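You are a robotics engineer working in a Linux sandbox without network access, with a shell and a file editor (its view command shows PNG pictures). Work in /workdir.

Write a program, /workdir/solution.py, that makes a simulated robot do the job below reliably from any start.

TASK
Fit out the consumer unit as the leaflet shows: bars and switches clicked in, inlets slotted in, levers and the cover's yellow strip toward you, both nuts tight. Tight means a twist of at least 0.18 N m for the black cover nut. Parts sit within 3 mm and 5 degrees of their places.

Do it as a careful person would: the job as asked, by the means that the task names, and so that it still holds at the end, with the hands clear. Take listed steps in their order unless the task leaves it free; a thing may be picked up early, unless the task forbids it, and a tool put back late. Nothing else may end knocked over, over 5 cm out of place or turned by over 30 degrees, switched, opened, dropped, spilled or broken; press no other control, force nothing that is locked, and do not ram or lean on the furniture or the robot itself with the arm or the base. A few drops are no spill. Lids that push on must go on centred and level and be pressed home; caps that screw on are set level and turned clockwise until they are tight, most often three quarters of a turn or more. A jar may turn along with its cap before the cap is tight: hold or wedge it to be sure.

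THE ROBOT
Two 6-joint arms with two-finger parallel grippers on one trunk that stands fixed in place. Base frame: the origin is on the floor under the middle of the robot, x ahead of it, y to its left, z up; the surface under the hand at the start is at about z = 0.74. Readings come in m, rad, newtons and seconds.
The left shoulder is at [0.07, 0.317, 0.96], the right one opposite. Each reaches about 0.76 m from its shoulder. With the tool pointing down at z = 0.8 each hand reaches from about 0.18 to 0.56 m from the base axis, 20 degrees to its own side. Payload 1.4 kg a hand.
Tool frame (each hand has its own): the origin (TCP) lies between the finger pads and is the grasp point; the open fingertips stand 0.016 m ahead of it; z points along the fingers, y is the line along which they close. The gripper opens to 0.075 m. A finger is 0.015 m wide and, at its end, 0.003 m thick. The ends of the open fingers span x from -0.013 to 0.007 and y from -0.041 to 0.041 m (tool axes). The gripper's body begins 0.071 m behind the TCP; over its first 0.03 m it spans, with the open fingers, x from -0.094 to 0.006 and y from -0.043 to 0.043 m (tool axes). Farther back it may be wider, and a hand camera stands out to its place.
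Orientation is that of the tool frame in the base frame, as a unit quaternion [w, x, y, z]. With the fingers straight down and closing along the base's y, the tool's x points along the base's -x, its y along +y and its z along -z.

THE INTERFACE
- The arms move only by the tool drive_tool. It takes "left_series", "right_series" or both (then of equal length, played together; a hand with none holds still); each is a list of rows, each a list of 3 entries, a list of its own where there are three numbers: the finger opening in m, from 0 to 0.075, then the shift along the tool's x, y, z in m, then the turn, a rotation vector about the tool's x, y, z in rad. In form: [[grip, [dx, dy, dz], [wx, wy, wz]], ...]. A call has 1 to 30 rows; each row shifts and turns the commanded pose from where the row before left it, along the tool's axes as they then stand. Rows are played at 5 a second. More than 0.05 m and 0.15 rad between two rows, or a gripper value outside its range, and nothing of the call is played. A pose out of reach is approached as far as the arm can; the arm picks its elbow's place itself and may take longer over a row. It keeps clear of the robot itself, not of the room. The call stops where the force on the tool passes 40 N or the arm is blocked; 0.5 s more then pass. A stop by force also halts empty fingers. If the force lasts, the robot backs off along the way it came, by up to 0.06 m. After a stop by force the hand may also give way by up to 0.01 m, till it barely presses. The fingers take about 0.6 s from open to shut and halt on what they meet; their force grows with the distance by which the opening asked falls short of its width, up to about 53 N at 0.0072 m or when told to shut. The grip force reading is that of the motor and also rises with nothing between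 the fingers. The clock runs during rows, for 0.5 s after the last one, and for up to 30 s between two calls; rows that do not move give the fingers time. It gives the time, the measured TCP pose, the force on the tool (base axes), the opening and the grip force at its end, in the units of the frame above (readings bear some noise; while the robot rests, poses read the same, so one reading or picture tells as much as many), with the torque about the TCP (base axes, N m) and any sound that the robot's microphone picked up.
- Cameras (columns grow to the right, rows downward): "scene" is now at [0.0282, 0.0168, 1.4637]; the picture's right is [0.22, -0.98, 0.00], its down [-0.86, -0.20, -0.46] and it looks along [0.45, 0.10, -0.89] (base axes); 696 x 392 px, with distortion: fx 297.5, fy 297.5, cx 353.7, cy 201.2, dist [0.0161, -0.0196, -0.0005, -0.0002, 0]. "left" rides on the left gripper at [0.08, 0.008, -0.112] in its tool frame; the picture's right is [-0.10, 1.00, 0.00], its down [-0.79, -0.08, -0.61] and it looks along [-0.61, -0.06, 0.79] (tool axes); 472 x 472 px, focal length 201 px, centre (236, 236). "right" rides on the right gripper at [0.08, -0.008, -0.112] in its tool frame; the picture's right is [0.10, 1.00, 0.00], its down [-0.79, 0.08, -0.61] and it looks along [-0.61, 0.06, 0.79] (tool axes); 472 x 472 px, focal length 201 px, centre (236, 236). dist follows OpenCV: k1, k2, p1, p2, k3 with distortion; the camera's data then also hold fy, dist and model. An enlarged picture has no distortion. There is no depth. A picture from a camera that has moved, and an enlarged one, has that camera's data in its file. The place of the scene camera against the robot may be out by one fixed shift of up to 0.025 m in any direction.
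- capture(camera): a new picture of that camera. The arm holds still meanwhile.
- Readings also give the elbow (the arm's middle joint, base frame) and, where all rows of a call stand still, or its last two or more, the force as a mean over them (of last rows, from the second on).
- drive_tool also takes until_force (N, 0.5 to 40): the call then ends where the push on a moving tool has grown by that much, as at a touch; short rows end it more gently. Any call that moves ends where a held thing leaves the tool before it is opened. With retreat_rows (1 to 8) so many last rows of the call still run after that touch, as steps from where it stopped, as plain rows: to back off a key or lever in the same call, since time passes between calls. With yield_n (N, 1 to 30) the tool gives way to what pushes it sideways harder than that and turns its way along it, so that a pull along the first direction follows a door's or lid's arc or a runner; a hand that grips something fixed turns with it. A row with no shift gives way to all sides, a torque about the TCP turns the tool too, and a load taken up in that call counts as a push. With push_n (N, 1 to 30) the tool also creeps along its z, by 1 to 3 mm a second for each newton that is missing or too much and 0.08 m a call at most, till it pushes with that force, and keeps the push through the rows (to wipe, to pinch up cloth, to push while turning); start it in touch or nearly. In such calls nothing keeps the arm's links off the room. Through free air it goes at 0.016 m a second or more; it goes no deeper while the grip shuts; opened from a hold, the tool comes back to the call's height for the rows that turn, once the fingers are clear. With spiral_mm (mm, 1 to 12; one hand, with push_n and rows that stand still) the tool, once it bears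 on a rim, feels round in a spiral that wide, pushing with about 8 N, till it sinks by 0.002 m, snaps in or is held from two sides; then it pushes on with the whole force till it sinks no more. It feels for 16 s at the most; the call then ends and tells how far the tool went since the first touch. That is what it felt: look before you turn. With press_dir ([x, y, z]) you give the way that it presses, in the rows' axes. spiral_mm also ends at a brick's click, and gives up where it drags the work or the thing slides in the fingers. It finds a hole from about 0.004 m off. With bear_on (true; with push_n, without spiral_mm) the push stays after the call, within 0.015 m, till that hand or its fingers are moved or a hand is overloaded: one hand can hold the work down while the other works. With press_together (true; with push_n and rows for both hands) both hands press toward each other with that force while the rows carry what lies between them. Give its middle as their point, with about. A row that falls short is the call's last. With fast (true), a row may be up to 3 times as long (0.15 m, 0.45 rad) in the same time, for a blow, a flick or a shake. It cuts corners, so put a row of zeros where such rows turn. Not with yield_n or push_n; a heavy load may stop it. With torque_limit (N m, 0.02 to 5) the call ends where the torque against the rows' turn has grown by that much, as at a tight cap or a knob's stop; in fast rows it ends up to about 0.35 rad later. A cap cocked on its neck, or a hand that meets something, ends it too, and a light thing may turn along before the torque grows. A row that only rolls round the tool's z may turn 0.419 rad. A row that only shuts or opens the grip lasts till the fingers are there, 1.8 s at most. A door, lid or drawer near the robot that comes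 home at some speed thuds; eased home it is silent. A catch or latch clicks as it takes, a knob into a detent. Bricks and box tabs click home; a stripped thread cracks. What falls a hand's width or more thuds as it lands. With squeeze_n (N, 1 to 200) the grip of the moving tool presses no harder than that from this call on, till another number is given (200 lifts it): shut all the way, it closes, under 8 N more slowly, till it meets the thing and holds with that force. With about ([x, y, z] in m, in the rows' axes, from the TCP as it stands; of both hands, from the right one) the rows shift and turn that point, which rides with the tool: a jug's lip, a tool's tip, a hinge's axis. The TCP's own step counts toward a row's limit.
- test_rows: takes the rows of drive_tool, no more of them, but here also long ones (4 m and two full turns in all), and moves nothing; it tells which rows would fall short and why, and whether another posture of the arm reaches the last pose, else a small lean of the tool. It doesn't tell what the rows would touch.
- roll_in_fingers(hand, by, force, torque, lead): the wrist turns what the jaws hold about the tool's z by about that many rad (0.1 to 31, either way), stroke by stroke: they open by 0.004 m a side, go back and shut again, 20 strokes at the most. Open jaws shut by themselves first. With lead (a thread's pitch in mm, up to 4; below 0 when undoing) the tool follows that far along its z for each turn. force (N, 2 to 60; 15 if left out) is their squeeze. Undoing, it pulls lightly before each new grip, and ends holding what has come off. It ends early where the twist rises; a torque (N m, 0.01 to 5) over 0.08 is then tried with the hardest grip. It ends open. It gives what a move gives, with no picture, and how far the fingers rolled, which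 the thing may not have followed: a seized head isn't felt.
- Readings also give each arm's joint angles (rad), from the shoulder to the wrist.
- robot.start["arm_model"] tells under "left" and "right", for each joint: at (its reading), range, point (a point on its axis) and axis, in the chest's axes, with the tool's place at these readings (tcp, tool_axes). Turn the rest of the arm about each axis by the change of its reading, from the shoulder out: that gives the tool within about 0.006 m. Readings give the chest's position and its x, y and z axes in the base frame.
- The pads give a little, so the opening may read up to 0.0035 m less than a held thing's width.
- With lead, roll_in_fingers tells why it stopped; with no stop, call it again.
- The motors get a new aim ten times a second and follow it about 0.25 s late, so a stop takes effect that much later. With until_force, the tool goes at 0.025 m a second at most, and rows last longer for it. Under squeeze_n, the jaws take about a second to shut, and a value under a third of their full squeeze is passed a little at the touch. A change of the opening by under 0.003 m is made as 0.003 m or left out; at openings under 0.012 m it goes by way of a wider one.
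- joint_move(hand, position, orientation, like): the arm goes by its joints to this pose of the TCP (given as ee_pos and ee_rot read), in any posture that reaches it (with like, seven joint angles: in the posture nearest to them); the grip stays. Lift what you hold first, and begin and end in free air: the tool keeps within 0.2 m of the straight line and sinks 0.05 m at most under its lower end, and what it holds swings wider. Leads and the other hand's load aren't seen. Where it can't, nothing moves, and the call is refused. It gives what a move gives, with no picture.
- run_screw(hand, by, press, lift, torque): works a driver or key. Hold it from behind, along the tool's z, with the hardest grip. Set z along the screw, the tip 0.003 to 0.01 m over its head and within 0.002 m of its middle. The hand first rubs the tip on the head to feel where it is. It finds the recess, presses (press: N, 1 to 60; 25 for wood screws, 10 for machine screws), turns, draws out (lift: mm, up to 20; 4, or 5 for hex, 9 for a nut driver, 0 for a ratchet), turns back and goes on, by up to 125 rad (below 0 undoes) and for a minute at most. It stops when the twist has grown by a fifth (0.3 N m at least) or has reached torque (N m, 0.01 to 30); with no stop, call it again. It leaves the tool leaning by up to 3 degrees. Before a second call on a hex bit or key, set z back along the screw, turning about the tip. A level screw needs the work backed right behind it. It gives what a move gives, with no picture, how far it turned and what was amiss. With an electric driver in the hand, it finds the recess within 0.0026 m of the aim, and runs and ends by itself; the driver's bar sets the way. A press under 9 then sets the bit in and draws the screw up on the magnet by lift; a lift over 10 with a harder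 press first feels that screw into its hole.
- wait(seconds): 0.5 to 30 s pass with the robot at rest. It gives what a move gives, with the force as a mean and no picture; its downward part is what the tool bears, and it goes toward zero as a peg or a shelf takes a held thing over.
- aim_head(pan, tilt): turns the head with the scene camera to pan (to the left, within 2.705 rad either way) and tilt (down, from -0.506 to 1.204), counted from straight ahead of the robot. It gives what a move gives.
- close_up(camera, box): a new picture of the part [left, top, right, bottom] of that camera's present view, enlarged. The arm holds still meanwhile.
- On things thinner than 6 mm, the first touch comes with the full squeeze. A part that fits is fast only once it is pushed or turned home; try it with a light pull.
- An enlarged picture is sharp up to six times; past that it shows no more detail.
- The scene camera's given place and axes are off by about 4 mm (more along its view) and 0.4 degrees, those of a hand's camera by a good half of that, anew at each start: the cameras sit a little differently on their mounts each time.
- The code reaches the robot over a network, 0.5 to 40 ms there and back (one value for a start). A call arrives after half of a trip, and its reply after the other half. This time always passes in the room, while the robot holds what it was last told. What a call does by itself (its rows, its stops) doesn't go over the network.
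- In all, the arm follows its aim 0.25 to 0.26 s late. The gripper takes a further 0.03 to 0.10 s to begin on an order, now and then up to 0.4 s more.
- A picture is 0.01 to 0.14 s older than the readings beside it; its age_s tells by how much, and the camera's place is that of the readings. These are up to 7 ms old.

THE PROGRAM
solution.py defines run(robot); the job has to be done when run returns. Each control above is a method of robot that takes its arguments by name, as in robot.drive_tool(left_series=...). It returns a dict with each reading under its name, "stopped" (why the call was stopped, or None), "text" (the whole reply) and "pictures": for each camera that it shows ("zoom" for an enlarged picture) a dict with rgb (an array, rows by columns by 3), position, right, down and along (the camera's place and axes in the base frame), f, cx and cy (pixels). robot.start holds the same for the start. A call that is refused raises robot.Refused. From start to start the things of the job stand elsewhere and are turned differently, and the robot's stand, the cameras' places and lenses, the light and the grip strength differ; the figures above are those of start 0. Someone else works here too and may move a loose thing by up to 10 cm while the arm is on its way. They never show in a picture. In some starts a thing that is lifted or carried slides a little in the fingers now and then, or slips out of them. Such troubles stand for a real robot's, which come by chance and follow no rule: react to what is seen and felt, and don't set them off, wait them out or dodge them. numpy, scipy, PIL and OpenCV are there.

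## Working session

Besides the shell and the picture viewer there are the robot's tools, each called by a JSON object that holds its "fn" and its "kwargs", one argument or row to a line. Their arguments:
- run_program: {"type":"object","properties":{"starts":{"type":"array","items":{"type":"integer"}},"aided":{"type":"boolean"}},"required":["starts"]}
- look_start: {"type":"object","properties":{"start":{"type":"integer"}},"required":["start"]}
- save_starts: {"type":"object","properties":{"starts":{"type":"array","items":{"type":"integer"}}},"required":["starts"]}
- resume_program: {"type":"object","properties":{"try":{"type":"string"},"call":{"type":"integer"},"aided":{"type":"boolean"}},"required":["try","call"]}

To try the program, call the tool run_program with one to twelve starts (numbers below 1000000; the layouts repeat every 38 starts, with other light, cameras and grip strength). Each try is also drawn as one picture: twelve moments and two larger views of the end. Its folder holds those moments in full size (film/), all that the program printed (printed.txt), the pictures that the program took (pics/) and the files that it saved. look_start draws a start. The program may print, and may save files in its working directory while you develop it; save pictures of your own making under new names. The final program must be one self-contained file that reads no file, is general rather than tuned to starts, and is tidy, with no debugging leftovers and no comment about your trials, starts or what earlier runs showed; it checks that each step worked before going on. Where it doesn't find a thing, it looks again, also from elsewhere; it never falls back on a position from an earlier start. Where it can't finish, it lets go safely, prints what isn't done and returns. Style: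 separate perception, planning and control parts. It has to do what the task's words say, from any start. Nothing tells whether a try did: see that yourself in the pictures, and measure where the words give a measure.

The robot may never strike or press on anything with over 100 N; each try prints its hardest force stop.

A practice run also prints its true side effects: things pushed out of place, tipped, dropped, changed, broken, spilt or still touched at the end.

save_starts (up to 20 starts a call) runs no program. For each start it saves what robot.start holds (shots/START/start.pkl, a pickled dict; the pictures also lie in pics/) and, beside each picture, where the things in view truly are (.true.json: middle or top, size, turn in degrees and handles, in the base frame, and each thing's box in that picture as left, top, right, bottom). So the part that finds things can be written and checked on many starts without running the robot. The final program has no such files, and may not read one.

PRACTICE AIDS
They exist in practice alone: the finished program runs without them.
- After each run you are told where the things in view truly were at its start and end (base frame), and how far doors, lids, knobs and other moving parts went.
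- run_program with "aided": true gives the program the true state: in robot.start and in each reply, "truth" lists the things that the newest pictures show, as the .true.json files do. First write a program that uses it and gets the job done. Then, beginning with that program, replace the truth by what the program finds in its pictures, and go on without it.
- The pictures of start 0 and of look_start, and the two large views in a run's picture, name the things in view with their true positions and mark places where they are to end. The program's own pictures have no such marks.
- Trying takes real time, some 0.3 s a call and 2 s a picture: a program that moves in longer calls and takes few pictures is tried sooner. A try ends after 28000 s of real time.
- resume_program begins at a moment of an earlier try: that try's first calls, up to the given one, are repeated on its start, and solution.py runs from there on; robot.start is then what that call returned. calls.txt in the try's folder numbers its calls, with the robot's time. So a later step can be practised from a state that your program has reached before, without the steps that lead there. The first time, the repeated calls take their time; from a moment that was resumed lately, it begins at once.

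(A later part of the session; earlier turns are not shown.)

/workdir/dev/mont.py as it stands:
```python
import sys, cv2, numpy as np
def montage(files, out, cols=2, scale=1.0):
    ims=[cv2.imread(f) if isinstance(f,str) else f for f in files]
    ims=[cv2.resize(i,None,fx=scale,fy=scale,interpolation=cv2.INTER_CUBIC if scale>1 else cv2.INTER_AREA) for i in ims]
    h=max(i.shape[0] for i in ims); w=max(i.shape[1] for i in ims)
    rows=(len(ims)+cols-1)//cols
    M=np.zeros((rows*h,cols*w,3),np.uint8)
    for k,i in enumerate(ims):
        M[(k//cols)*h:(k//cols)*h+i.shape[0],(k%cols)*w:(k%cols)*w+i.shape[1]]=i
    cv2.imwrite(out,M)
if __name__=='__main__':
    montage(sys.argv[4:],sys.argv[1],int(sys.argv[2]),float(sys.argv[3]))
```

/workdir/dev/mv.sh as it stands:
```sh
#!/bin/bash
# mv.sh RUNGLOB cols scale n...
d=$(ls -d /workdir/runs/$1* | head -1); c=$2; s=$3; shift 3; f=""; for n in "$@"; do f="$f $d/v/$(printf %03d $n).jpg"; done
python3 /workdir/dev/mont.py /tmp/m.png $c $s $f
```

```bash
cd /workdir/dev; sed -n 160,435p src/h_plan.py
```

```text
Stage = collections.namedtuple("Stage", "role T price skew", defaults=(0, 0))
Move = collections.namedtuple("Move", "cost aim grasp hand width skew source pick place target blockers")


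class Planner:
    """Finds the cheapest chain of grasps and set-downs that brings a thing to its place."""
    LIFT = 0.06
    LEAST_ROOM = 0.07
    BLOCKER_COST = 2.5
    LEANS = {0: 0, 1: 0.15, -1: 0.15, 2: 0.5, -2: 0.5}  # steps of tilt at which a thing may be let go, and their costs

    def __init__(self, world, models):
        self.world, self.models = world, models
        self.shunned = []  # hands and tool poses that have failed

    def free_spots(self, body, waiting=(), count=6):
        """Roomy places on the table, well apart, within easy reach and clear of the moves that are waiting."""
        x, y = np.mgrid[0.235:0.62:0.015, -0.66:0.67:0.015].reshape(2, -1)
        spots = np.column_stack([x, y, np.full_like(x, TABLE_Z)])
        need = 0.1 if body.kind == "cover" else body.shape.radius
        room = slack(spots[:, None], 0.0, self.world.others(body), need + 0.08).min(1) - need
        inside = self.world.inside_table(spots) - need
        room = np.minimum(room, 3 * (inside - 0.01))
        reach = np.array([np.linalg.norm(spots[:, :2] - m.kinematics.root[:2], axis=1) for m in self.models.values()])
        usable = (room > 8 * MM) & (reach.min(0) < 0.52)
        for move in waiting:
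            model = self.models[move.hand]
            centres, radii = arm_spheres(model, model.rough_joints(np.array([move.pick, move.place]))[0], np.full(2, OPEN))
            beside = np.linalg.norm((spots[:, None, None] - centres)[..., :2], axis=3) > radii + need + 0.02
            usable &= (beside | (centres[..., 2] - radii > TABLE_Z + 0.09)).all((1, 2))
        strain = np.maximum(np.abs(reach - 0.38) - 0.06, 0)
        merit, chosen = room + 0.7 * np.minimum(inside, 0.1) - 0.05 * np.linalg.norm(spots - body.middle, axis=1), []
        for cost in itertools.islice(itertools.cycle((strain[0], strain[1], strain.sum(0))), count):
            worth = np.where(usable, merit - cost, -np.inf)
            if worth.max() > -np.inf:
                chosen.append(spots[worth.argmax()])
                usable &= np.linalg.norm(spots - chosen[-1], axis=1) > 0.07
        return chosen

    def _stations(self, body, waiting):
        """Poses in which the thing could be set down on the way: as it rests now, or upright."""
        up = np.round(body.T[2, :3])
        ups = [EZ] if up[2] > 0 else [EZ, up] if up[2] == 0 and body.kind != "nut" else [EZ, FALLEN_UPS["nut"][1]]
        return [resting(body.kind, up, x, y, yaw) for x, y, _ in self.free_spots(body, waiting)
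                for up in ups for yaw in np.arange(0, 360, 20) * DEG]

    def _strain(self, hand, tools):
        """What it costs an arm to take these poses; infinite where it cannot."""
        model = self.models[hand]
        (q, room), (_, above) = (model.reach(raised(tools, z)) for z in (0, self.LIFT))
        room, bend = np.min([room, above, 1.25 - np.abs(q[..., 4])], 0), model.kinematics.bend(q)
        cost = 0.3 * (1 + tools[..., 2, 2]) + 0.5 * np.exp(-np.abs(room) / 0.12) + np.exp(-(bend / 0.55) ** 2)
        return np.where(room > self.LEAST_ROOM, cost, np.inf)

    def _reach_costs(self, grasps, stages):
        """Costs over (stage, hand, pinch, tilt) as far as the arms' reach, the table and the thing decide them."""
        costs = np.full((len(stages), len(HANDS)) + grasps.cost.shape, np.inf, np.float32)
        poses = np.array([stage.T for stage in stages])
        sorts = np.array([(stage.skew, stage.price, *stage.T[2].round(4)) for stage in stages])
        for sort in np.unique(sorts, axis=0):
            rows = np.flatnonzero((sorts == sort).all(1))
            T = skewed(poses[rows[0]] @ grasps.T, sort[0])
            level = (np.abs(T[..., 2, 1]) < 0.35) & (T[..., 2, 2] < -0.2) & np.isfinite(grasps.cost)
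            low = gripper_points(T[level], grasps.width[level])[..., 2] - GRIPPER[:, 3] + 0.04 * (GRIPPER[:, 2] - 0.016)
            clear = low.min(1) > TABLE_Z + MM
            if sort[0]:
                clear &= grasps.fit_round(inv(poses[rows[0]]) @ T[level], opening_for(grasps.width[level], sort[0]))
            pinch, tilt = np.argwhere(level)[clear].T
            tools = skewed(poses[rows, None] @ grasps.T[pinch, tilt], sort[0])
            for h, hand in enumerate(HANDS):
                costs[rows[:, None], h, pinch, tilt] = sort[1] + grasps.cost[pinch, tilt] / 2 + self._strain(hand, tools)
        return costs

    def _slack(self, hand, tools, opening, bodies):
        """The room between the arm and each body; the last is the trunk, which overhangs the table."""
        model = self.models[hand]
        q, above = (model.rough_joints(shifted(tools, z * EZ))[0] for z in (0, self.LIFT))
        gaps = slack(*arm_spheres(model, q, opening), bodies, 0.012)
        for joints in (q, (q + above) / 2, above) * int(tools[:, 0, 3].min() < 0.38):
            gaps[:, -1] = np.minimum(gaps[:, -1], room_to_itself(model.kinematics, joints, opening))
        return gaps

    def _grasp_slack(self, hand, stage, grasps, widths, bodies):
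        """The same for grasps at a stage; where a thing is taken, nothing may be caught between the fingers either."""
        tools, opening = skewed(stage.T @ grasps, stage.skew), opening_for(widths, stage.skew)
        gaps = self._slack(hand, tools, opening, bodies)
        for narrower in (widths + 2 * MM, (widths + opening) / 2) * (stage.role == "start"):
            gaps = np.minimum(gaps, slack(gripper_points(tools, narrower)[:, TIPS], GRIPPER[TIPS, 3], bodies, 0.012))
        return gaps

    def _add_clutter(self, costs, grasps, stage, bodies, prices):
        """Adds to one stage's costs what it takes to pass close by bodies or to move them away."""
        for h, hand in enumerate(HANDS):
            open_ = np.isfinite(costs[h])
            if open_.any():
                gaps = self._grasp_slack(hand, stage, grasps.T[open_], grasps.width[open_], bodies)
                costs[h][open_] += np.where(gaps < MM, prices, 0).sum(1) + 0.4 * np.exp(-np.abs(gaps).min(1) / (3 * MM))

    @staticmethod
    def _starts(body):
        if body.kind == "nut" and abs(body.T[2, 2]) > 0.9:
            return [Stage("start", T) for T in same_poses("nut", body.T)]
        skews = (0,) if body.kind == "cover" else (0, 1, -1, 2, -2, 3, -3)
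        return [Stage("start", body.T, 0.6 * abs(k) ** 1.6, 11 * DEG * k) for k in skews]

    @staticmethod
    def _goals(kind, place):
        """Where a part can be let go. To gain reach it may be high or lean toward the robot; it then settles."""
        options = [(np.eye(4), 0)]
        if kind == "inlet":
            options += [(pose(drop * MM * EZ), 0.06 * drop) for drop in (6, 12)]
        for lean in (3, 6, 9, 11, 13, 15, 17) * (kind in SWITCHES):
            T = turned(np.eye(4), lean * DEG * EX, (0, -25 * MM, 3 * MM))
            skid = 0.3 * MM * max(lean - 7, 0)  # of the front foot, as the switch tips upright
            rise = max(-2 * MM - apply(T, -40 * MM * EY)[2], 0)
            options.append((shifted(T, (0, skid, rise)), 0.3 + 0.06 * lean + 0.15 * max(lean - 10, 0)))
        for lean in range(2, 16) if kind == "cover" else ():
            T = turned(np.eye(4), lean * DEG * EX, (COVER_TOP - 2.5) * MM * EZ)
            rise = -apply(T, -95 * MM * EY)[2] - (COVER_SEAT - RIM) * MM
            options.append((shifted(T, (0, -0.55 * max(rise - STUD_FREE * MM, 0), rise)), 0.1 * lean + 0.02 * lean ** 2))
        return [Stage("goal", seat @ T, price) for seat in same_poses(kind, place) for T, price in options]

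    @staticmethod
    def _slant_costs(kind, grasps):
        """A slanted hand presses badly, and its camera then sees a nut's bore or an inlet's length badly."""
        slant = 1 + grasps.T[..., 2, 2]
        unseen = 12 * np.maximum(slant - 0.1, 0) * (grasps.width < 0.03) * (kind in ("inlet", "nut"))
        return (2.5 if kind in LATCHING else 1) * slant + 4 * np.maximum(slant - 0.18, 0) + unseen

    def _stages(self, body, place, keep):
        """Where a thing can be taken, set down on the way and mounted."""
        stages = self._starts(body) + [Stage("station", T) for T in self._stations(body, dict(keep).values())]
        return stages if place is None else stages + self._goals(body.kind, place)

    def _prices(self, bodies, keep):
        """What it costs to move each of these bodies out of the way."""
        return np.array([np.inf if body.fixed or body in keep or body.kind == "cover" else self.BLOCKER_COST for body in bodies])

    def _shun(self, costs, grasps, stages):
        """Adds to the costs of the grasps that are like those which have failed."""
        for (hand, tool), (node, stage) in itertools.product(self.shunned, enumerate(stages)):
            if np.linalg.norm(stage.T[:3, 3] - tool[:3, 3]) < 0.09:
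                tools = skewed(stage.T @ grasps.T, stage.skew)
                alike = np.einsum("ij,...ij", tool[:3, :3], tools[..., :3, :3]) > 2.9
                costs[node, HANDS.index(hand)] += 0.6 * alike * (np.linalg.norm(tools[..., :3, 3] - tool[:3, 3], axis=-1) < 0.02)

    def next_move(self, body, place=None, keep=()):
        """The cheaper of lifting a thing and dragging it; or None."""
        moves = self.first_move(body, place, keep), self.drag(body, keep)
        return min(filter(None, moves), key=lambda move: move.cost, default=None)

    def _pick_costs(self, body, grasps, others, keep=()):
        """The costs over (start, hand, pinch, tilt) of taking a thing among these others."""
        stages = self._starts(body)
        costs = self._reach_costs(grasps, stages)
        for stage_costs, stage in zip(costs, stages):
            self._add_clutter(stage_costs, grasps, stage, others, self._prices(others, keep))
        return costs

    def hemmed_in(self, part, place):
        """The loose things that would be much harder to take once a part is in its place."""
        now = [body for body in self.world.others(None) if body.fixed]
        mounted = Body(part.kind, place)

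        def cost(body, others):
            return self._pick_costs(body, grasps_of(body.kind), others, others).min()

        return [body for body in near(mounted, self.world.loose(), 0.12)
                if body is not part and cost(body, [mounted] + now) > cost(body, now) + 1]

    def drag(self, body, keep):
        """A move that pulls a far, lying bar or switch nearer; or None."""
        homes = np.array([(self.models[hand].kinematics.root - body.middle) * (1, 1, 0) for hand in HANDS])
        lying = abs(body.T[2, int(body.kind in BARS)]) > 0.9
        if body.kind not in LATCHING or not lying or np.linalg.norm(homes, axis=1).min() < 0.58:
            return None
        grasps, others, stages = grasps_of(body.kind, pulls, 2), self.world.others(body), self._starts(body)
        costs, prices = self._pick_costs(body, grasps, others, keep), self._prices(others, keep)
        self._shun(costs, grasps, stages)
        node, h, pinch, tilt = np.unravel_index(costs.argmin(), costs.shape)
        pick, width = skewed(body.T @ grasps.T[pinch, tilt], stages[node].skew), grasps.width[pinch, tilt]
        opening, aim, best = opening_for(width, stages[node].skew), min(np.linalg.norm(homes[h]) - 0.05, 0.61), None
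        for length, angle in itertools.product((0.03, 0.06, 0.09), np.arange(-45, 46, 15) * DEG):
            shifts = np.linspace(0, rot(angle * EZ) @ unit(homes[h]) * length, 5)[1:]
            gaps = np.minimum(self._slack(HANDS[h], shifted(pick, shifts), np.full(4, opening), others),
                              slack(apply(body.T, body.shape.points) + shifts[:, None], 3 * MM, others)).min(0)
            miss = abs(np.linalg.norm(homes[h] - shifts[-1]) - aim)
            cost = 4.3 + costs.min() + prices[gaps < MM].sum() + 10 * miss + 0.3 * abs(angle)
            if cost < (best.cost if best else np.inf):
                blockers = list(itertools.compress(others, gaps < MM))
                best = Move(cost, "drag", (h, pinch, tilt), HANDS[h], width, stages[node].skew, body.T, pick,
                            shifted(pick, shifts[-1]), shifted(body.T, shifts[-1]), blockers)
        return best

    def first_move(self, body, place=None, keep=(), grasp=None):
        """The first move toward a place in the unit, or else out of the way; `keep` maps things to their waiting moves."""
        grasps, others, stages = grasps_of(body.kind), self.world.others(body), self._stages(body, place, keep)
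        role, costs = np.array([stage.role for stage in stages]), self._reach_costs(grasps, stages)
        costs[role == "goal"] += grasps.mount_cost + self._slant_costs(body.kind, grasps)
        self._shun(costs, grasps, stages)
        if grasp:
            costs[role == "start"] = np.inf
            costs[(0,) + grasp] = 0
        checked = np.zeros(len(stages), bool)
        checked[0] = bool(grasp)
        while True:
            cost, chain, (h, pinch, tilt) = self._cheapest(costs, role, "station" if place is None else "goal")
            if not np.isfinite(cost):
                return None
            if checked[chain].all():
                break
            for node in set(chain) - set(np.flatnonzero(checked)):
                stage = stages[node]
                prices = self._prices(others, others if stage.role == "station" else keep)
                self._add_clutter(costs[node], grasps, stage, others, prices)
                if stage.role == "station" and not self.world.has_room(body, stage.T):
                    costs[node] = np.inf
                checked[node] = True
        source, target = stages[chain[0]], stages[chain[1]]
        pick, width = skewed(source.T @ grasps.T[pinch, tilt], source.skew), grasps.width[pinch, tilt]
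        aim = "mount" if target.role == "goal" else "set down"
        leans = {0: 0} if aim == "mount" else self.LEANS
        lean = min(leans, key=lambda k: costs[chain[1], h, pinch].take(tilt + k, mode="wrap") + leans[k])
        holds = grasps.T[pinch].take([[tilt], [tilt + lean]], 0, mode="wrap")
        gaps = [self._grasp_slack(HANDS[h], stage, hold, width[None], others)[0] for stage, hold in zip((source, target), holds)]
        blockers = list(itertools.compress(others, np.min(gaps, 0) < MM))
        return Move(cost, aim, (h, pinch, tilt), HANDS[h], width, source.skew, source.T, pick,
                    target.T @ holds[1, 0], target.T, blockers)

    def poke(self, point):
        """A hand and a pose in which its shut fingertips bear on a point from above; or None."""
        yaw, tilt = np.mgrid[0:360:10, -44:45:4].reshape(2, -1, 1) * DEG
        R = rot(yaw * EZ) @ rot((np.pi + tilt) * EY)
        corner = np.where(R[:, 2, :1] < 0, (6.5, 0, 16), (-5, 0, 16)) * MM
        tools = pose(point - (R @ corner[..., None])[..., 0], R)
        costs = np.array([self._strain(hand, tools) + 4 * (1 + R[:, 2, 2]) + (tilt[:, 0] == 0) for hand in HANDS])
        for hand, row in zip(HANDS, costs):
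            gaps = self._slack(hand, raised(tools, 2 * MM), np.zeros(len(tools)), self.world.others(None))
            row[gaps.min(1) < MM] = np.inf
        h, best = np.unravel_index(costs.argmin(), costs.shape)
        if np.isfinite(costs.min()):
            return HANDS[h], tools[best]

    def stroke(self, nut):
        """A hand, and the tool's poses in the nut's frame for a long clockwise stroke; or None."""
        grasps, others = grasps_of("nut"), self.world.others(nut)
        poses = np.array(same_poses("nut", nut.T))[::-1]
        stages = [Stage("goal", T) for T in poses]
        costs = self._reach_costs(grasps, stages) + grasps.mount_cost + 1 + grasps.T[..., 2, 2]
        for stage_costs, stage in zip(costs, stages):
            self._add_clutter(stage_costs, grasps, stage, others, np.inf)
        counts = np.arange(3, 16)
        totals = np.array([sum(np.roll(costs, -k, 0) for k in range(count)) / count + 10 / (count - 1) for count in counts])
        length, first, h, pinch, tilt = np.unravel_index(totals.argmin(), totals.shape)
        if np.isfinite(totals.min()):
            return HANDS[h], inv(nut.T) @ np.roll(poses, -first, 0)[:counts[length]] @ grasps.T[pinch, tilt]

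    def _cheapest(self, costs, role, aim):
        """The cost of the best chain, the poses along it, and its first grasp."""
        arrive = costs.copy()
        for lean, price in self.LEANS.items():
            np.minimum(arrive, np.roll(costs, -lean, -1) + price, arrive, where=(role == "station")[:, None, None, None])
        leave, arrive = costs.reshape(len(costs), -1), arrive.reshape(len(costs), -1)
        ends = np.where(role == aim, 0, np.inf).astype(np.float32)
        to_go = ends
        for _ in range(4):
            holding = arrive + np.where(role == "start", np.inf, to_go)[:, None]
            options = 1 + leave + holding.min(0)
            to_go = np.minimum(ends, options.min(1))
        chain = [np.where(role == "start", to_go, np.inf).argmin()]
        while role[chain[-1]] != aim and np.isfinite(to_go[chain[-1]]):
            chain.append(holding[:, options[chain[-1]].argmin()].argmin())
        return to_go[chain[0]], chain, np.unravel_index(options[chain[0]].argmin(), costs.shape[1:])


class Router:
```

```bash
cd /workdir/runs/057_start133; ls; cat printed.txt; grep -n "TROUBLE\|found\|inlet (part" log.txt | cut -c1-220 | head -40
```

```text
calls.txt
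ck
film
film.png
log.pkl
log.txt
pics
printed.txt
solution.py
v
Setback at the inlet (part 4): the right arm fell short: stopped in row 7 (right hand): the held thing left the tool; the commanded pose is now the measured one.
Setback at the inlet (part 4): a inlet is no longer where it was.
Setback at the inlet (part 4): something is in the way of the inlet.
Not done: inlet (part 4), inlet (part 5), inlet (part 6), inlet (part 7), main switch (part 8), leakage switch (part 9), breaker (part 10), breaker (part 11), breaker (part 12), leakage switch (part 13), breaker (part 14), breaker (part 15), breaker (part 16), cover (part 17), nut (part 18), nut (part 19).
135: 315 inlet (part 4) call 211 inlet [ 459.6 -305.1  758.0] right 1.99 final tilt 35 44.00 skew 0 lean 0
143: 334 TROUBLE the right arm fell short: stopped in row 7 (right hand): the held thing left the tool; the commanded pose is now the measured one
144: 349   found [] #61
146: 355   found [] #63
148: 362   found [] #65
150: 364   found [] #67
152: 367   found [] #69
154: 373   found [] #71
156: 379   found [] #73
158: 383   found [] #75
160: 392   found [('inlet', array([630.9, 223.1, 758.0]), array([0.0, 0.0, 1.0]), (0.68, np.float64(0.93)))] #77
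162: 397 inlet (part 4) call 264 inlet [ 348.0 -275.6  758.0] right 1.99 final tilt 35 44.00 skew 0 lean 0
165: 407 TROUBLE a inlet is no longer where it was
166: 417   found [] #79
168: 423   found [] #81
170: 430   found [] #83
172: 438   found [] #85
174: 444   found [] #87
176: 450   found [] #89
178: 455   found [] #91
180: 466   found [] #93
182: 470   found [] #95
184: 474 inlet (part 4) call 312 inlet [ 348.1 -275.5  758.0] right 1.99 final tilt 35 44.00 skew 0 lean 0
196: 512 TROUBLE something is in the way of the inlet
197: 536   found [] #101
199: 548   found [] #103
201: 558   found [] #105
204: 575   found [] #107
206: 582   found [] #109
208: 589   found [] #111
210: 594   found [] #113
212: 601   found [] #115
214: 608   found [] #117
220: 627 inlet (part 4) call 377 inlet [321.6  41.5 758.0] right 1.99 final tilt 35 44.00 skew 0 lean 0
232: 656 TROUBLE something is in the way of the inlet
274:    say("TROUBLE", trouble); count_trouble(step)
```

```bash
cd /workdir/dev; sed -n 133,145p ../runs/057_start133/log.txt | cut -c1-200; sed -n 184,197p ../runs/057_start133/log.txt | cut -c1-200; sed -n 196,293p src/i_arm.py; sed -n 112,120p src/c_models.py
```

```text
 311   latches lacking 0
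 311   CK 211 move
 315 inlet (part 4) call 211 inlet [ 459.6 -305.1  758.0] right 1.99 final tilt 35 44.00 skew 0 lean 0
 319   look #57 r (0.89,1050)  corr [0.1 0.2 0.2] 0.1
 322   look #58 r (0.89,669)  corr [0.1 0.0 0.3] 0.0
 322   at [ 0.6 -0.1 -0.0  0.2 -0.1 -0.1]
 327   look #59 r (0.90,1077)  corr [-0.6  0.4 -0.3] 0.1 held (0.87,133)
 327   hold [-1.1 -0.2 -1.1 -0.3 -2.1  0.5] 42.80 w 0.19
 333   look #60 r (0.84,668)  corr [ 0.3 -0.2 -0.1] 0.1 held (0.87,144)
 334    !! 223 drive_tool stopped in row 7 (right hand): the held thing left the tool; the commanded pose is now the measured one []
 334 TROUBLE the right arm fell short: stopped in row 7 (right hand): the held thing left the tool; the commanded pose is now the measured one
 349   found [] #61
 355   look #62 r (0.75,510)  corr [ 0.2 -0.1  0.1] 0.2
 474 inlet (part 4) call 312 inlet [ 348.1 -275.5  758.0] right 1.99 final tilt 35 44.00 skew 0 lean 0
 486   look #96 r (0.88,1247)  corr [-0.2  0.7  0.5] 0.2
 490   look #97 r (0.86,941)  corr [-0.2  0.1  0.5] 0.1
 490   at [ 1.3 -1.3 -0.5 -0.1  0.1 -0.1]
 496   look #98 r (0.87,1152)  corr [-0.4  0.3  0.1] 0.1 held (0.89,143)
 496   hold [-0.6 -0.1  0.1 -0.3 -2.8 -0.0] 42.80 w 0.20
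 501   look #99 r (0.72,676)  corr [ 0.6 -0.7  0.4] 0.2 held (0.85,145)
 504   look #100 r (0.73,671)  corr [ 0.3 -1.0  0.4] 0.1 held (0.85,145)
 504   CK 329 hover
 507   hover [-7.3 13.3 18.5  2.7  1.2  0.4]
 510   hover [-9.1 12.3 17.9  2.7  1.2  0.5]
 512   hover [-9.2 11.7 17.5  2.4  1.2  0.6]
 512 TROUBLE something is in the way of the inlet
 536   found [] #101
    def fingers(self):
        T = self.pose
        return [Body("finger " + name, T @ pose(side * self.opening / 2 * EY)) for name, side in zip("-+", SIDES)]

    def picture(self, wide=False):
        if wide:
            data = self.robot.capture(camera=self.hand)["pictures"][self.hand]
            data = dict(data, rgb=data["rgb"][:self.CLEAR_VIEW[3]])
        else:
            data = self.robot.close_up(camera=self.hand, box=list(self.CLEAR_VIEW))["pictures"]["zoom"]
        if self.colours is None:
            self.colours = colour_table(data["rgb"])
        return Picture(data, self.colours, self.pose @ self.mount)

    def find_own_fingers(self):
        """Corrects where the camera sits on the gripper."""
        picture = self.picture(wide=True)
        fit = Fit([picture], self.fingers(), [Freedom([picture], picture.T[:3, 3], 3 * MM)], (), (12, 6, 3, 3), 400)
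        say("mount", self.hand, ((inv(self.pose) @ picture.T - self.mount)[:3, 3] / MM), fit.support())
        if fit.support()[0] > 0.5:
            self.mount = inv(self.pose) @ picture.T

    def look(self, world, target=None, wide=False):
        """Measures the tool, what it holds and a loose target; gives the picture's fit."""
        picture, start = self.picture(wide), self.pose
        seen = [body for body in world.bodies if body.kind != "leaflet"
                and np.linalg.norm(body.middle - start[:3, 3]) < body.shape.radius + (0.5 if wide else 0.3)
                and picture.holds(picture.project(apply(body.T, body.shape.points))).sum() > 30] or [world.unit]
        rest = [body for body in world.others(None) if body not in seen]
        held, before = [self.held] * bool(self.held), [body.T for body in seen]
        sure_marks = len(seen) > 1 or seen[0].fixed or world.missed_in_vain(seen[0])  # a lone thing may have been moved
        for attempt in range(3 if sure_marks else 1):
            root = self.model.doubt(self.q, self.play, attempt)
            picture.T, fingers = start @ self.mount, self.fingers()
            own = Freedom([picture] + fingers + held, start[:3, 3], basis=root)
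            freedoms = [own] + [sliding(body, 2 * MM, min(2 * DEG, 2 * MM / body.shape.radius))
                                for body in seen if not body.fixed]
            for body in held:
                body.T = start @ self.hold
                freedoms.append(gripped(body, start, picture))
            if np.linalg.norm(root[:3]) > 4 * MM:
                align_roughly(picture, own, world, fingers + held)
            fit = Fit([picture], seen + held, freedoms, fingers + rest, (12, 6, 3))
            share, count = fit.support(*seen)
            fit.picture, fit.good, fit.bad = picture, share > 0.5, share <= 0.5 and count > 150 and sure_marks
            for body, T in zip(seen, before):
                body.T = body.T if body is target and fit.good else T
            if fit.good:
                log("look", self.hand, self.q, self.play, start, picture.T @ inv(self.mount), root, np.linalg.inv(fit.information)[:6, :6], self.held and self.held.kind, self.force)
                self.model.learn(self.q, self.play, picture.T @ inv(self.mount), np.linalg.inv(fit.information)[:6, :6], attempt)
            if fit.good or count < 40:
                break
        if self.held:
            self._follow_held(fit, fingers + seen)
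        show(self, fit, start, attempt)
        if not fit.good:
            picture.T = start @ self.mount
        return fit

    def choose_hold(self, holds):
        """Finds out in which of these ways the held thing lies in the fingers."""
        picture, tool = self.picture(), self.pose
        refit(picture, self.held, self.fingers(), tool @ holds, lambda: gripped(self.held, tool, picture))
        self.hold = inv(tool) @ self.held.T

    def _follow_held(self, fit, others):
        """Notes how the held thing now lies in the fingers; it is searched for if it seems to have slid."""
        body, tool = self.held, fit.picture.T @ inv(self.mount)
        hold, support = inv(tool) @ body.T, fit.support(body)[0]
        slid = np.linalg.norm(apply(hold @ inv(self.hold), PAD) - PAD) > 2.5 * MM
        if support > 0.45:
            self.hold = hold
        if slid or support < 0.6:
            better = refit_held(fit.picture, body, others, tool)
            say("  refit", support, better, slid, err(self.hold, inv(tool) @ body.T))
            if better > max(0.5, support + (0.03 if slid else 0.15)):
                self.hold = inv(tool) @ body.T


class Head:
    """The scene camera, aimed at the table once and for all."""

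    def __init__(self, robot, pan):
        self.robot, self.colours = robot, None
        robot.aim_head(pan=pan, tilt=1.05)
        whole = Picture(robot.capture(camera="scene")["pictures"]["scene"], None)
        self.T, self.width = whole.T, whole.size[0]
        self.band = np.clip(whole.project([(0.9, 0, TABLE_Z + 0.07), (0.125, 0, TABLE_Z)])[:, 1], 0, whole.size[1])

    def picture(self, across=4, down=3):
        """The table, put together from so many enlarged parts."""
        rows = np.linspace(*self.band, down + 1).astype(int).tolist()
        columns = np.linspace(0, self.width, across + 1).astype(int).tolist()
        data = stitched([self.robot.close_up(camera="scene", box=[left, top, right, bottom])["pictures"]["zoom"]
                         for top, bottom in zip(rows, rows[1:]) for left, right in zip(columns, columns[1:])])
        if self.colours is None:
            self.colours = colour_table(data["rgb"])
        return Picture(data, self.colours, self.T)
           "inlet": 0.2, "nut": 0.1, "cover": 2.5}


def resting(kind, up, x=0.0, y=0.0, yaw=0.0):
    """The pose of a thing that rests on the table with this axis up and its middle over x, y."""
    shape = SHAPES[kind]
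    R = rot(yaw * EZ) @ Rotation.align_vectors([EZ], [up])[0].as_matrix()
    middle = R @ shape.middle
    return pose((x - middle[0], y - middle[1], TABLE_Z - (shape.corners @ R[2]).min()), R)
```

```bash
cd /workdir/dev; cat devlib.py; sed -n 435,524p src/h_plan.py
```

```text
import time, pickle, os, traceback
cv2.setNumThreads(1); np.seterr(invalid="ignore")
np.set_printoptions(precision=1,suppress=True,linewidth=200,floatmode='fixed')
_LOG=[]; _F=open('log.txt','w'); _T0=time.time(); _N=[0]
os.makedirs('v',exist_ok=True)
def log(*a): _LOG.append(a)
def say(*a):
    print('%4.0f'%(time.time()-_T0),*[('%.2f'%x if isinstance(x,(float,np.floating)) else '(%.2f,%d)'%x if isinstance(x,tuple) and len(x)==2 and isinstance(x[1],int) else x) for x in a],file=_F,flush=True)
def keep(pic,outline=None):
    _N[0]+=1; s=2 if pic.rgb.shape[1]<800 else 1
    im=cv2.resize(np.ascontiguousarray(pic.rgb[:,:,::-1]),None,fx=s,fy=s,interpolation=cv2.INTER_CUBIC)
    if outline is not None and len(outline.pixels):
        off,cl=outline.search(3)
        for (u,v),o,c in zip(outline.pixels,off,cl):
            cv2.circle(im,(int(((u+.5)*s-.5)*16),int(((v+.5)*s-.5)*16)),18,(0,255,0) if abs(o)<1.2 and c>0.3 else ((0,255,255) if c>0.3 else (0,0,255)),-1,cv2.LINE_AA,4)
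    cv2.imwrite('v/%03d.jpg'%_N[0],im,[1,80]); return '#%d'%_N[0]
def show(arm,fit,start,rough):
    T=arm.pose
    say('  look',keep(fit.picture,fit.outlines[0]),arm.hand[0],fit.support(),'R'*int(rough),'corr',(T[:3,3]-start[:3,3])/MM,'%.1f'%(gap(T,start)[1]/DEG),*(['held',fit.support(arm.held)] if arm.held else []))
def finish(): pickle.dump(_LOG,open('log.pkl','wb'))
class Spy:
    STD=('stops so far','clock','left_','right_','chest','head pan','left joints allow','right joints allow')
    def __init__(s,r): s.r=r; s.start=r.start; s.Refused=r.Refused; s.n=0
    def __getattr__(s,name):
        def call(**k):
            s.n+=1; rep=getattr(s.r,name)(**k)
            if name not in ('capture','close_up','test_rows') or 'heard' in rep['text']:
                odd=[l for l in rep['text'].split('\n') if not l.startswith(s.STD)]
                if odd: say('   !!',s.n,name,' | '.join(odd)[:600],[k for k in rep if not k.startswith(s.STD+('text','stopped','pictures'))])
            return rep
        return call
def err(A,B): D=inv(A)@B; return np.r_[D[:3,3]/MM,rotvec(D)/DEG]
import gzip
class _P(pickle.Pickler):
    def persistent_id(s,o):
        if isinstance(o,Spy): return 'robot'
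        if isinstance(o,type) and globals().get(o.__name__) is o: return o.__name__
def checkpoint(job,tag,*extra):
    os.makedirs('ck',exist_ok=True)
    with gzip.open('ck/%d.pkl'%job.robot.n,'wb',1) as f: _P(f).dump((job,)+extra)
    say('  CK',job.robot.n,tag)
    import ctypes; ctypes.CDLL('libc.so.6').malloc_trim(0)
def restore(robot,run,n):
    import glob
    spy=Spy(robot); spy.n=n
    class U(pickle.Unpickler):
        def persistent_load(s,i): return spy if i=='robot' else globals()[i]
    return U(gzip.open(glob.glob('/workdir/runs/%s*/ck/%d.pkl'%(run,n))[0])).load()
_TR=collections.Counter()
def count_trouble(step):
    _TR[id(step)]+=1
    if _TR[id(step)]>=4: raise KeyError('too many troubles')
class Router:
    """Finds a way through free air for one arm and what it holds."""
    MARGIN = 0.025
    SLIDE = 0.012  # how far a held thing may slide down in the fingers
    ALL_OVER = (-1.1, -0.3, -0.9, -0.3, -0.9, -1.9), (1.1, 1.1, 1, 1.45, 0.9, 1.9)  # bounds of postures to look from
    STRETCHED = (-0.6, 0.6, -1.13, 0.3, -0.5, -1.9), (0.6, 1.3, -0.6, 1.45, 0.5, 1.9)

    def __init__(self, world, model, opening, load):
        self.bodies, self.model, self.opening = world.others(None), model, opening
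        self.load = load  # points on the held thing, in the tool's frame
        self.low, self.high = model.kinematics.low + 0.04, model.kinematics.high - 0.04
        self.low[1:3] = -0.6, -1.22

    def _spheres(self, q):
        centres, radii = arm_spheres(self.model, q, np.full(len(q), self.opening))
        load = apply_each(self.model.rough_chain(q)[2], self.load)
        return np.concatenate([centres, load], 1), np.r_[radii, np.zeros(len(self.load))]

    def _lifted(self, q, height):
        """A posture above this one with nothing lower than the height, leaning outward if need be."""
        centres, radii = self._spheres(q[None])
        rise = max(TABLE_Z + height - (centres[0, :, 2] - radii).min(), 0)
        T = shifted(self.model.rough_chain(q)[2], rise * EZ)
        out = np.array([np.cos(q[0]), np.sin(q[0]), 0])
        options = [shifted(turned(T, lean * np.cross(out, EZ)), -0.04 * lean * out) for lean in np.arange(0, 1, 0.04)]
        joints, room = self.model.rough_joints(np.array(options))
        return np.clip(joints[np.minimum(room, 0.06).argmax()], self.low, self.high)

    def _lack(self, centres, radii, need):
        """By how much moving spheres lack room; near the ends they need no more than they have there."""
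        room = np.minimum(slack(centres, radii, self.bodies, need).min(1), (centres[..., 2] - radii).min(1) - TABLE_Z)
        for end in (0, -1):
            away = np.linalg.norm(centres - centres[end], axis=2).min(1)
            need = np.minimum(need, room[end] - 3 * MM + 0.3 * np.maximum(away - 0.03, 0))
        return np.maximum(need - room, 0).sum()

    def _judge(self, corners):
        """The way through these corners, rounded off, and by how much it lacks room."""
        way = np.vstack([np.linspace(a, b, 3 + int(np.abs(b - a) @ (14, 14, 12, 7, 6, 4)), endpoint=False)
                         for a, b in zip(corners, corners[1:])] + [corners[-1]])
        way[1:-1] = (way[:-2] + 4 * way[1:-1] + way[2:]) / 6
        centres, radii = self._spheres(way)
        own = room_to_itself(self.model.kinematics, way, np.full(len(way), self.opening), self.load)
        lack = self._lack(centres, radii, self.MARGIN) + np.maximum(min(own[0], own[-1], 0) - own, 0).sum()
        if len(self.load):
            lack += self._lack(centres[:, radii == 0] - self.SLIDE * EZ, radii[radii == 0], self.MARGIN - self.SLIDE)
        return way, lack

    def _low_way(self, start, goal):
        """A way on which the held thing goes straight and no higher than it has to; or None."""
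        T = self.model.rough_chain(np.linspace(start, goal, 9))[2]
        T[:, :3, 3] = np.linspace(T[0, :3, 3], T[-1, :3, 3], 9)
        for rise in np.arange(0, 0.061, 0.015):
            q, room = self.model.rough_joints(raised(T, rise))
            way, lack = self._judge(np.vstack([start, q, goal]))
            if lack < 2 * MM and room.min() > 0.05 and np.abs(np.diff(q, axis=0)).max() < 0.8:
                return way
        return None

    def way(self, start, goal):
        """Joint angles from start to goal, or None."""
        if len(self.load) and (way := self._low_way(start, goal)) is not None:
            return way
        best, least = None, np.inf
        for count in range(250):
            if count < 3:
                corners = np.array([start] + [self._lifted(q, 0.115 + 0.04 * count) for q in (start, goal)] + [goal])
                corners = np.insert(corners, 2, corners[1:3].mean(0), 0)
            else:
                corners = best.copy()
                k = RANDOM.integers(1, 4)
                corners[k] = np.clip(corners[k] + RANDOM.normal(0, RANDOM.choice((0.05, 0.15, 0.4)), 6), self.low, self.high)
            way, lack = self._judge(corners)
            if lack < 2 * MM:
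                return way
            if lack < least:
                best, least = corners, lack
        return None

    def viewpoints(self, mount, points, bounds, count=240):
        """Random postures, high enough for an arm that is badly known, and how well each shows each point."""
        q = RANDOM.uniform(*bounds, (25 * count, 6))
        T = self.model.rough_chain(q)[2]
        q = q[(T[:, 2, 2] < -0.6) & (np.abs(T[:, 2, 3] - 0.93) < 0.05)][:count]
        centres, radii = self._spheres(q)
        q = q[((centres[..., 2] - radii).min(1) > TABLE_Z + 0.125) & (slack(centres, radii, self.bodies, 0.07).min(1) > 0.06)]
        cameras = self.model.rough_chain(q)[2] @ mount
        x, y, z = np.moveaxis((points - cameras[:, None, :3, 3]) @ cameras[:, :3, :3], 2, 0)
        off_centre = np.maximum(np.abs(x / z) / 0.8, np.abs(y / z + 0.45) / 0.55)
        return q, np.maximum(1 - off_centre, 0) * (z > 0) * (z < 0.42)
```

```bash
cd /workdir/dev; ./mv.sh 057_start133 3 0.55 60 99 100; grep -n "close_up" ../runs/057_start133/calls.txt | sed -n 1,3p; ls ../runs/057_start133/ck
```

```text
5:5 5.2 s close_up
6:6 5.2 s close_up
7:7 5.3 s close_up
118.pkl
135.pkl
146.pkl
166.pkl
184.pkl
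201.pkl
211.pkl
264.pkl
312.pkl
329.pkl
377.pkl
391.pkl
51.pkl
70.pkl
87.pkl
96.pkl
```

View /tmp/m.png

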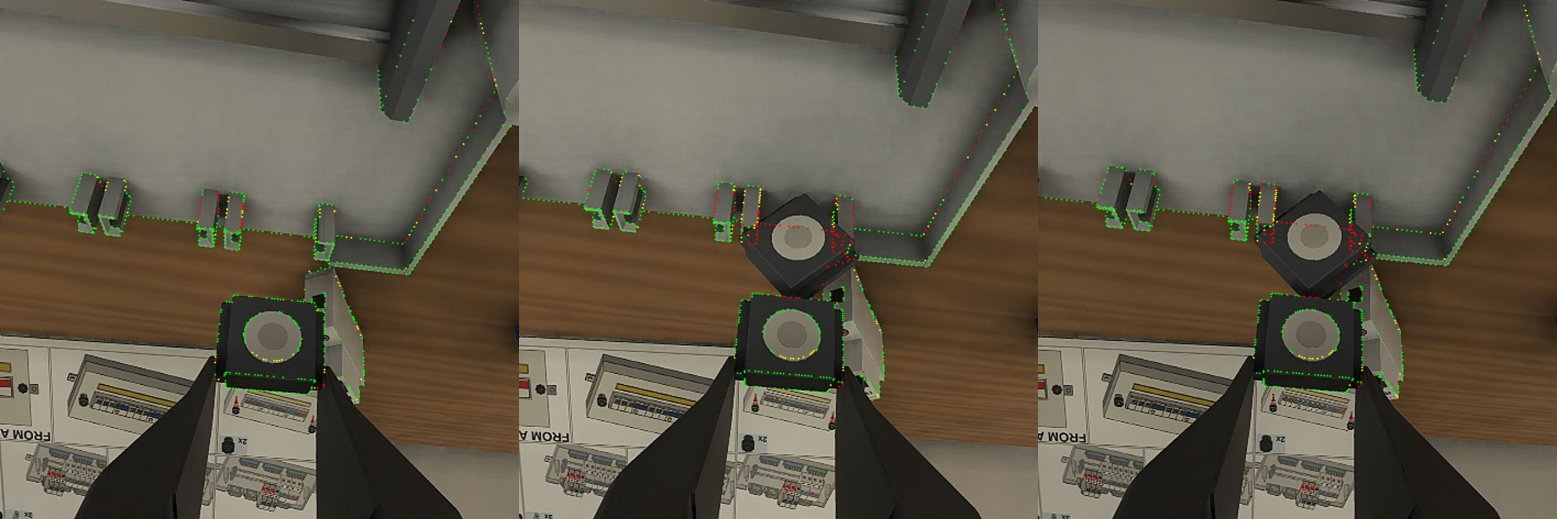

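```bash
cd /workdir/dev; sed -n 90,279p src/d_vision.py; sed -n 12,76p src/h_plan.py
```

```text
class Scenery:
    """The solids of some bodies as one camera sees them, ready for ray casting."""

    def __init__(self, picture, bodies):
        self.picture = picture
        planes, corners = [], []
        for body in bodies:
            T = inv(picture.T) @ body.T
            normals = body.shape.planes[..., :3] @ T[:3, :3].T
            planes.append(np.dstack([normals, body.shape.planes[..., 3] + normals @ T[:3, 3]]))
            corners.append(apply(T, body.shape.corners))
        counts = [len(p) for p in planes]
        self.first = np.cumsum([0] + counts)
        self.body = np.r_[np.repeat(np.arange(len(bodies)), counts), -1]
        self.colour = np.vstack([b.shape.colour for b in bodies] + [WOOD])
        self.metal = (self.colour[:, None] == (BRASS, STEEL)).all(2).any(1)  # metal may look like wood
        self.sharp = np.concatenate([b.shape.sharp for b in bodies] + [[True]])
        self.planes = np.concatenate(planes).astype(np.float32)
        corners = np.concatenate(corners)
        pixels = picture.pixels(corners)
        self.low, self.high = pixels.min(1), pixels.max(1)
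        self.in_view = np.flatnonzero((corners[..., 2].max(1) > 0) & (self.high > 0).all(1)
                                      & (self.low < picture.size).all(1))

    def cast(self, pixels):
        """For each pixel: the solid seen there (-1 for the table), its depth, its shaded colour."""
        low, high = self.low[self.in_view], self.high[self.in_view]
        u, v = pixels[:, :1], pixels[:, 1:]
        ray, near = np.nonzero((u >= low[:, 0]) & (u <= high[:, 0]) & (v >= low[:, 1]) & (v <= high[:, 1]))
        near = self.in_view[near]
        planes = self.planes[near]
        slope = (planes[..., :3] @ self.picture.rays(pixels).astype(np.float32)[ray, :, None])[..., 0]
        reach = planes[..., 3] / np.where(np.abs(slope) < 1e-9, 1e-9, slope)
        entries = np.where(slope < 0, reach, -np.inf)
        face, entry = entries.argmax(1), entries.max(1)
        hits = np.flatnonzero((entry > 0) & (entry <= np.where(slope >= 0, reach, np.inf).min(1)))
        hits = hits[np.argsort(-entry[hits])]
        solid, depth, upward = np.full(len(pixels), -1), np.full(len(pixels), np.inf), np.ones(len(pixels))
        solid[ray[hits]], depth[ray[hits]] = near[hits], entry[hits]
        upward[ray[hits]] = planes[hits, face[hits], :3] @ self.picture.T[2, :3]
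        return solid, depth, self.colour[solid] * (0.66 + 0.34 * upward)[:, None]


class Outline:
    """Points on the visible edges of some bodies, with the change of colour due across each."""
    STEP = 1.6  # pixels to either side at which the colours are compared

    def __init__(self, picture, bodies, others=(), most=250):
        self.picture, self.bodies = picture, bodies
        scenery = Scenery(picture, list(bodies) + list(others))
        chosen = [self._facing(body, most) for body in bodies]
        self.body = np.repeat(np.arange(len(bodies)), [len(c) for c in chosen])
        self.index = np.concatenate(chosen)
        self.points = np.concatenate([b.shape.points[c] for b, c in zip(bodies, chosen)])
        self.directions = np.concatenate([b.shape.directions[c] for b, c in zip(bodies, chosen)])
        own = np.concatenate([b.shape.owner[c] for b, c in zip(bodies, chosen)]) + scenery.first[self.body]
        self.update()
        sides = np.concatenate([self.pixels - self.STEP * self.across, self.pixels + self.STEP * self.across])
        solid, depth, colour = (a.reshape((2, -1) + a.shape[1:]) for a in scenery.cast(sides))
        hidden = (solid != own) & (depth < self.local[:, 2] * (1 - 6 / picture.f) - 0.5 * MM)
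        self.change = np.log((colour[1] + 12) / (colour[0] + 12)) @ CONTRAST.T
        self.keep((solid == own).any(0) & ~hidden.any(0) & scenery.sharp[solid].all(0)
                  & (np.linalg.norm(self.change, axis=1) > 0.15))

    def _facing(self, body, most):
        shape, T = body.shape, inv(self.picture.T) @ body.T
        inside = np.flatnonzero(self.picture.holds(self.picture.pixels(apply(T, shape.points)), 3))
        toward = inv(T)[:3, 3] - shape.points[inside]
        front = (shape.normals[inside] * toward[:, None]).sum(-1) > 0
        seen = np.where(shape.smooth[inside], front[:, 0] != front[:, 1], front.any(1))
        return inside[seen][:most * (4 if shape.radius > 0.1 else 1)]

    def keep(self, mask):
        for name in ("body", "index", "points", "directions", "change"):
            setattr(self, name, getattr(self, name)[mask])
        self.update()

    def update(self):
        """Follows the present poses of the bodies and of the camera."""
        T = np.array([inv(self.picture.T) @ b.T for b in self.bodies])[self.body]
        self.local = (T[:, :3, :3] @ self.points[..., None])[..., 0] + T[:, :3, 3]
        along = (T[:, :3, :3] @ self.directions[..., None])[..., 0]
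        self.pixels = self.picture.pixels(self.local)
        flat = unit(along[:, :2] * self.local[:, 2:] - self.local[:, :2] * along[:, 2:])
        self.across = flat[:, ::-1] * [1, -1]

    def leverage(self):
        """The points, and how many pixels each moves across its edge for a shift in space."""
        depth = np.maximum(self.local[:, 2:], 1e-3)
        toward = -(self.across * self.local[:, :2]).sum(1, keepdims=True) / depth
        rate = np.hstack([self.across, toward]) * self.picture.f / depth
        return apply(self.picture.T, self.local), rate @ self.picture.T[:3, :3].T

    def search(self, reach):
        """How far across each edge the picture shows it, and how clearly (0 to 1)."""
        if not len(self.pixels):
            return np.zeros(0), np.zeros(0)
        steps = np.arange(-reach - 2, reach + 3.0)
        line = self.pixels[:, None] + steps[:, None] * self.across[:, None]
        along = (self.across[:, ::-1] * [1, -1])[:, None]
        profile = sum(sample(self.picture.image, line + k * along) for k in (-1.5, 0, 1.5)) / 3
        weights = (unit(self.change) @ CONTRAST) / (profile.mean(1) + 12)
        value = (profile * weights[:, None]).sum(-1)
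        response = value[:, 2:] - value[:, :-2]
        left, middle, right = response[:, :-2], response[:, 1:-1], response[:, 2:]
        due = 0.03 + 0.2 * np.linalg.norm(self.change, axis=1, keepdims=True)
        clear = np.where((middle >= left) & (middle > right), np.tanh(np.maximum(middle, 0) / due) ** 2, 0)
        best = (clear * np.exp(-0.5 * (steps[2:-2] / reach) ** 2)).argmax(1)
        rows = np.arange(len(best))
        a, b, c = left[rows, best], middle[rows, best], right[rows, best]
        fine = np.clip(0.5 * (c - a) / np.maximum(2 * b - a - c, 1e-6), -0.5, 0.5)
        return steps[2:-2][best] + fine, clear[rows, best]


class Freedom:
    """A rigid motion that some bodies or cameras may share, with its spread beforehand."""

    def __init__(self, members, pivot, shift=0, turn=0, axes=np.eye(3), basis=None):
        self.members, self.pivot = list(members), np.array(pivot, float)
        spread = np.r_[np.broadcast_to(shift, 3), np.broadcast_to(turn, 3)]
        self.basis = (np.kron(np.eye(2), axes) * spread)[:, spread > 0] if basis is None else basis
        self.used = np.zeros(self.basis.shape[1])

    def move(self, amount):
        self.used = self.used + amount
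        twist = self.basis @ amount
        step = shifted(turned(np.eye(4), twist[3:], self.pivot), twist[:3])
        self.pivot = self.pivot + twist[:3]
        for member in self.members:
            member.T = step @ member.T

    def share(self, outline):
        """For each point: 1 if it moves against the camera, -1 if the camera does, else 0."""
        moves = np.array([body in self.members for body in outline.bodies], float)
        return moves[outline.body] - (outline.picture in self.members)


def sliding(body, shift, turn):
    """The freedom of a thing that rests on a level surface."""
    return Freedom([body], body.middle, (shift, shift, 0), (0, 0, turn))


def gripped(body, tool, picture):
    """The freedom of a held thing; none along the camera's view, which a picture tells badly."""
    across = unit(np.cross(tool[:3, 1], body.middle - picture.T[:3, 3]))
    axes = np.column_stack([across, tool[:3, 1], np.cross(across, tool[:3, 1])])
    return Freedom([body], tool[:3, 3], (2 * MM, MM, 0), 2 * DEG, axes)


class Fit:
    """Moves bodies and cameras, within their freedoms, until the edges lie on the pictures'."""
    WEIGHT = 0.25  # neighbouring points on an edge do not tell independent things

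    def __init__(self, pictures, bodies, freedoms, others=(), reaches=(10, 5, 3), most=250):
        self.bodies, self.freedoms = list(bodies), freedoms
        for reach in reaches:
            self.outlines = [Outline(p, self.bodies, others, most) for p in pictures]
            for _ in range(2):
                self._step(reach)
        found = [o.search(3) for o in self.outlines]
        offset, clear = (np.concatenate(column) for column in zip(*found))
        self.body = np.concatenate([o.body for o in self.outlines])
        self.agreement = np.minimum(clear / 0.5, 1) * np.exp(-0.5 * (offset / 1.5) ** 2)

    def _step(self, reach):
        rows, offsets, weights = [], [], []
        for outline in self.outlines:
            offset, clear = outline.search(reach)
            points, rate = outline.leverage()
            rows.append(np.hstack([np.hstack([rate, np.cross(points - f.pivot, rate)]) @ f.basis
                                   * f.share(outline)[:, None] for f in self.freedoms]))
            offsets.append(offset)
            weights.append(clear)
        J, offset, weight = np.vstack(rows), np.concatenate(offsets), np.concatenate(weights)
        used = np.concatenate([f.used for f in self.freedoms])
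        amount = np.zeros(len(used))
        for scale in np.geomspace(0.7 * reach, max(0.6, 0.15 * reach), 5):
            w = self.WEIGHT * weight / (1 + ((offset - J @ amount) / scale) ** 2) ** 2 / scale ** 2
            self.information = (J.T * w) @ J + np.eye(len(used))
            amount = np.linalg.solve(self.information, (J.T * w) @ offset - used)
        cuts = np.cumsum([len(f.used) for f in self.freedoms])[:-1]
        for freedom, part in zip(self.freedoms, np.split(amount, cuts)):
            freedom.move(part)
        for outline in self.outlines:
            outline.update()

    def support(self, *bodies):
        """The share of these bodies' visible edge points that the pictures confirm, and their count."""
        mine = np.isin(self.body, [k for k, body in enumerate(self.bodies) if body in bodies or not bodies])
        return float(self.agreement[mine].sum() / (mine.sum() + 3)), int(mine.sum())
def mirrored(*points):
    return sorted({(sx * x, sy * y, z) for x, y, z in points for sx in SIDES for sy in SIDES})


def pinches(kind):
    """Where a thing can be held: closing axis, width, points (mm), cost to carry and to mount it so."""
    never = np.inf
    if kind in SWITCHES:
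        width, aside = (17.7, 2.5) if kind == "breaker" else (35.7, 7)
        return [(EY, 44.2, [(0, 0, 56)], 0, 0), (EY, 44.2, [(0, 0, 59)], 0.05, 0.05),
                (EY, 44.2, mirrored((aside, 0, 59)), 0.1, 0.1), (EY, 44.2, [(aside + 2.5, 0, 59)], 0.15, 0.15),
                (EY, 44.2, [(aside + 2.5, 0, 62)], 0.25, 0.25), (EY, 44.2, mirrored((width / 2 - 2, 0, 59)), 0.7, never),
                (EX, width, [(0, 0, 48)], 0.1, never), (EX, width, mirrored((0, 28, 35)), 0.4, never),
                (EZ, 44, mirrored((aside, 36, 22)), 0.5, never)]
    if kind in BARS:
        return [(EY, 13, [(0, 0, 12)], 0, 0), (EY, 13, [(0, 0, 14.5)], 0.1, 0.1),
                (EX, 60, mirrored((0, 3.5, 11)), 0.05, never), (EX, 60, mirrored((0, 4.5, 14)), 0.15, never),
                (EX, 60, mirrored((0, 6, 14)), 0.3, never), (EX, 60, [(0, 0, 16.5)], 0.3, 0.8),
                (EZ, 26, mirrored((0, 3.5, 13)), 0.2, never), (EZ, 26, mirrored((14, 6, 13)), 0.4, never)]
    if kind == "inlet":
        return [(EY, 14.8, [(0, 0, 22)], 0, 0), (EY, 14.8, [(0, 0, 29)], 0.1, 0.1),
                (EX, 44, [(0, 0, 24)], 0.2, never), (EX, 44, [(0, 0, 35), (0, 0, 37.5)], 0.35, 0.1),
                (EX, 44, mirrored((0, 2.5, 24), (0, 5, 26)), 0.3, never), (EZ, 36, mirrored((0, 2.5, 18)), 0.2, never)]
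    if kind == "nut":
        return [(EX, 24, [(0, 0, 21)], 0, 0), (EX, 24, mirrored((0, 0, 15), (0, 2.5, 23)), 0.3, never)]
    return [(EY, 52.8, mirrored((x, 0, z)), cost + x / 70, cost + x / 70)
            for x in (0, 20, 40, 70) for z, cost in ((43, 0), (45.5, 0.2), (47, 0.4))]


def pulls(kind):
    """Pinches at the very edge of a lying bar or switch, good enough to drag it: at its foot, an end or its top."""
    if kind in BARS:
        sites = ((EX, 60, (0, 7, -2)), (EX, 56, (0, 7, 25)), (EZ, 25, (27, 7, 12.5)))
        return [(axis, width, mirrored(point), 0.5, np.inf) for axis, width, point in sites]
    sites = ((EY, 23.2, 29.4, -5, 0.2), (EZ, 44, 39, 22, 0), (EY, 44.2, 0, 64, 0))
    return [(axis, width, mirrored((SHAPES[kind].high[0] / MM - depth, y, z)), cost + 2 / depth, np.inf)
            for axis, width, y, z, cost in sites for depth in (3, 9)]


class Grasps:
    """All grasps of one kind of thing, as arrays over (pinch and side, tilt)."""

    def __init__(self, kind, places=pinches, step=5):
        poses, rest, tilts = [], [], np.arange(0, 360, step) * DEG
        for axis, width, points, carry, mount in places(kind):
            for point, side in itertools.product(points, SIDES):
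                across = np.roll(axis, 1)
                R = rot(tilts[:, None] * axis) @ np.column_stack([np.cross(side * axis, across), side * axis, across])
                poses.append(pose(np.array(point) * MM - R @ PAD, R))
                rest.append((width * MM, carry, mount))
        self.T, self.shape = np.array(poses), SHAPES[kind]
        self.width, carry, self.mount_cost = np.repeat(np.array(rest).T[..., None], len(tilts), 2)
        self.cost = np.where(self.fit_round(self.T, opening_for(self.width)), carry, np.inf)
        if kind in SWITCHES and kind != "main switch":  # the fingers should not rub the nose of the neighbour on the left
            x, _, z = np.moveaxis(apply_each(self.T, FINGER_OUTLINE), -1, 0)
            beyond = np.where(z < 66 * MM, -x - SHAPES[kind].high[0], -MM).max(-1) / MM
            self.mount_cost = self.mount_cost + 0.15 * (beyond + 1) + 0.6 * np.maximum(beyond - 4, 0)

    def fit_round(self, tools, opening):
        """Whether the open gripper keeps clear of the thing, at these poses in the thing's frame."""
        return (self.shape.distance(gripper_points(tools, opening), 0.04) - GRIPPER[:, 3]).min(-1) > 1.4 * MM


grasps_of = functools.cache(Grasps)
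```

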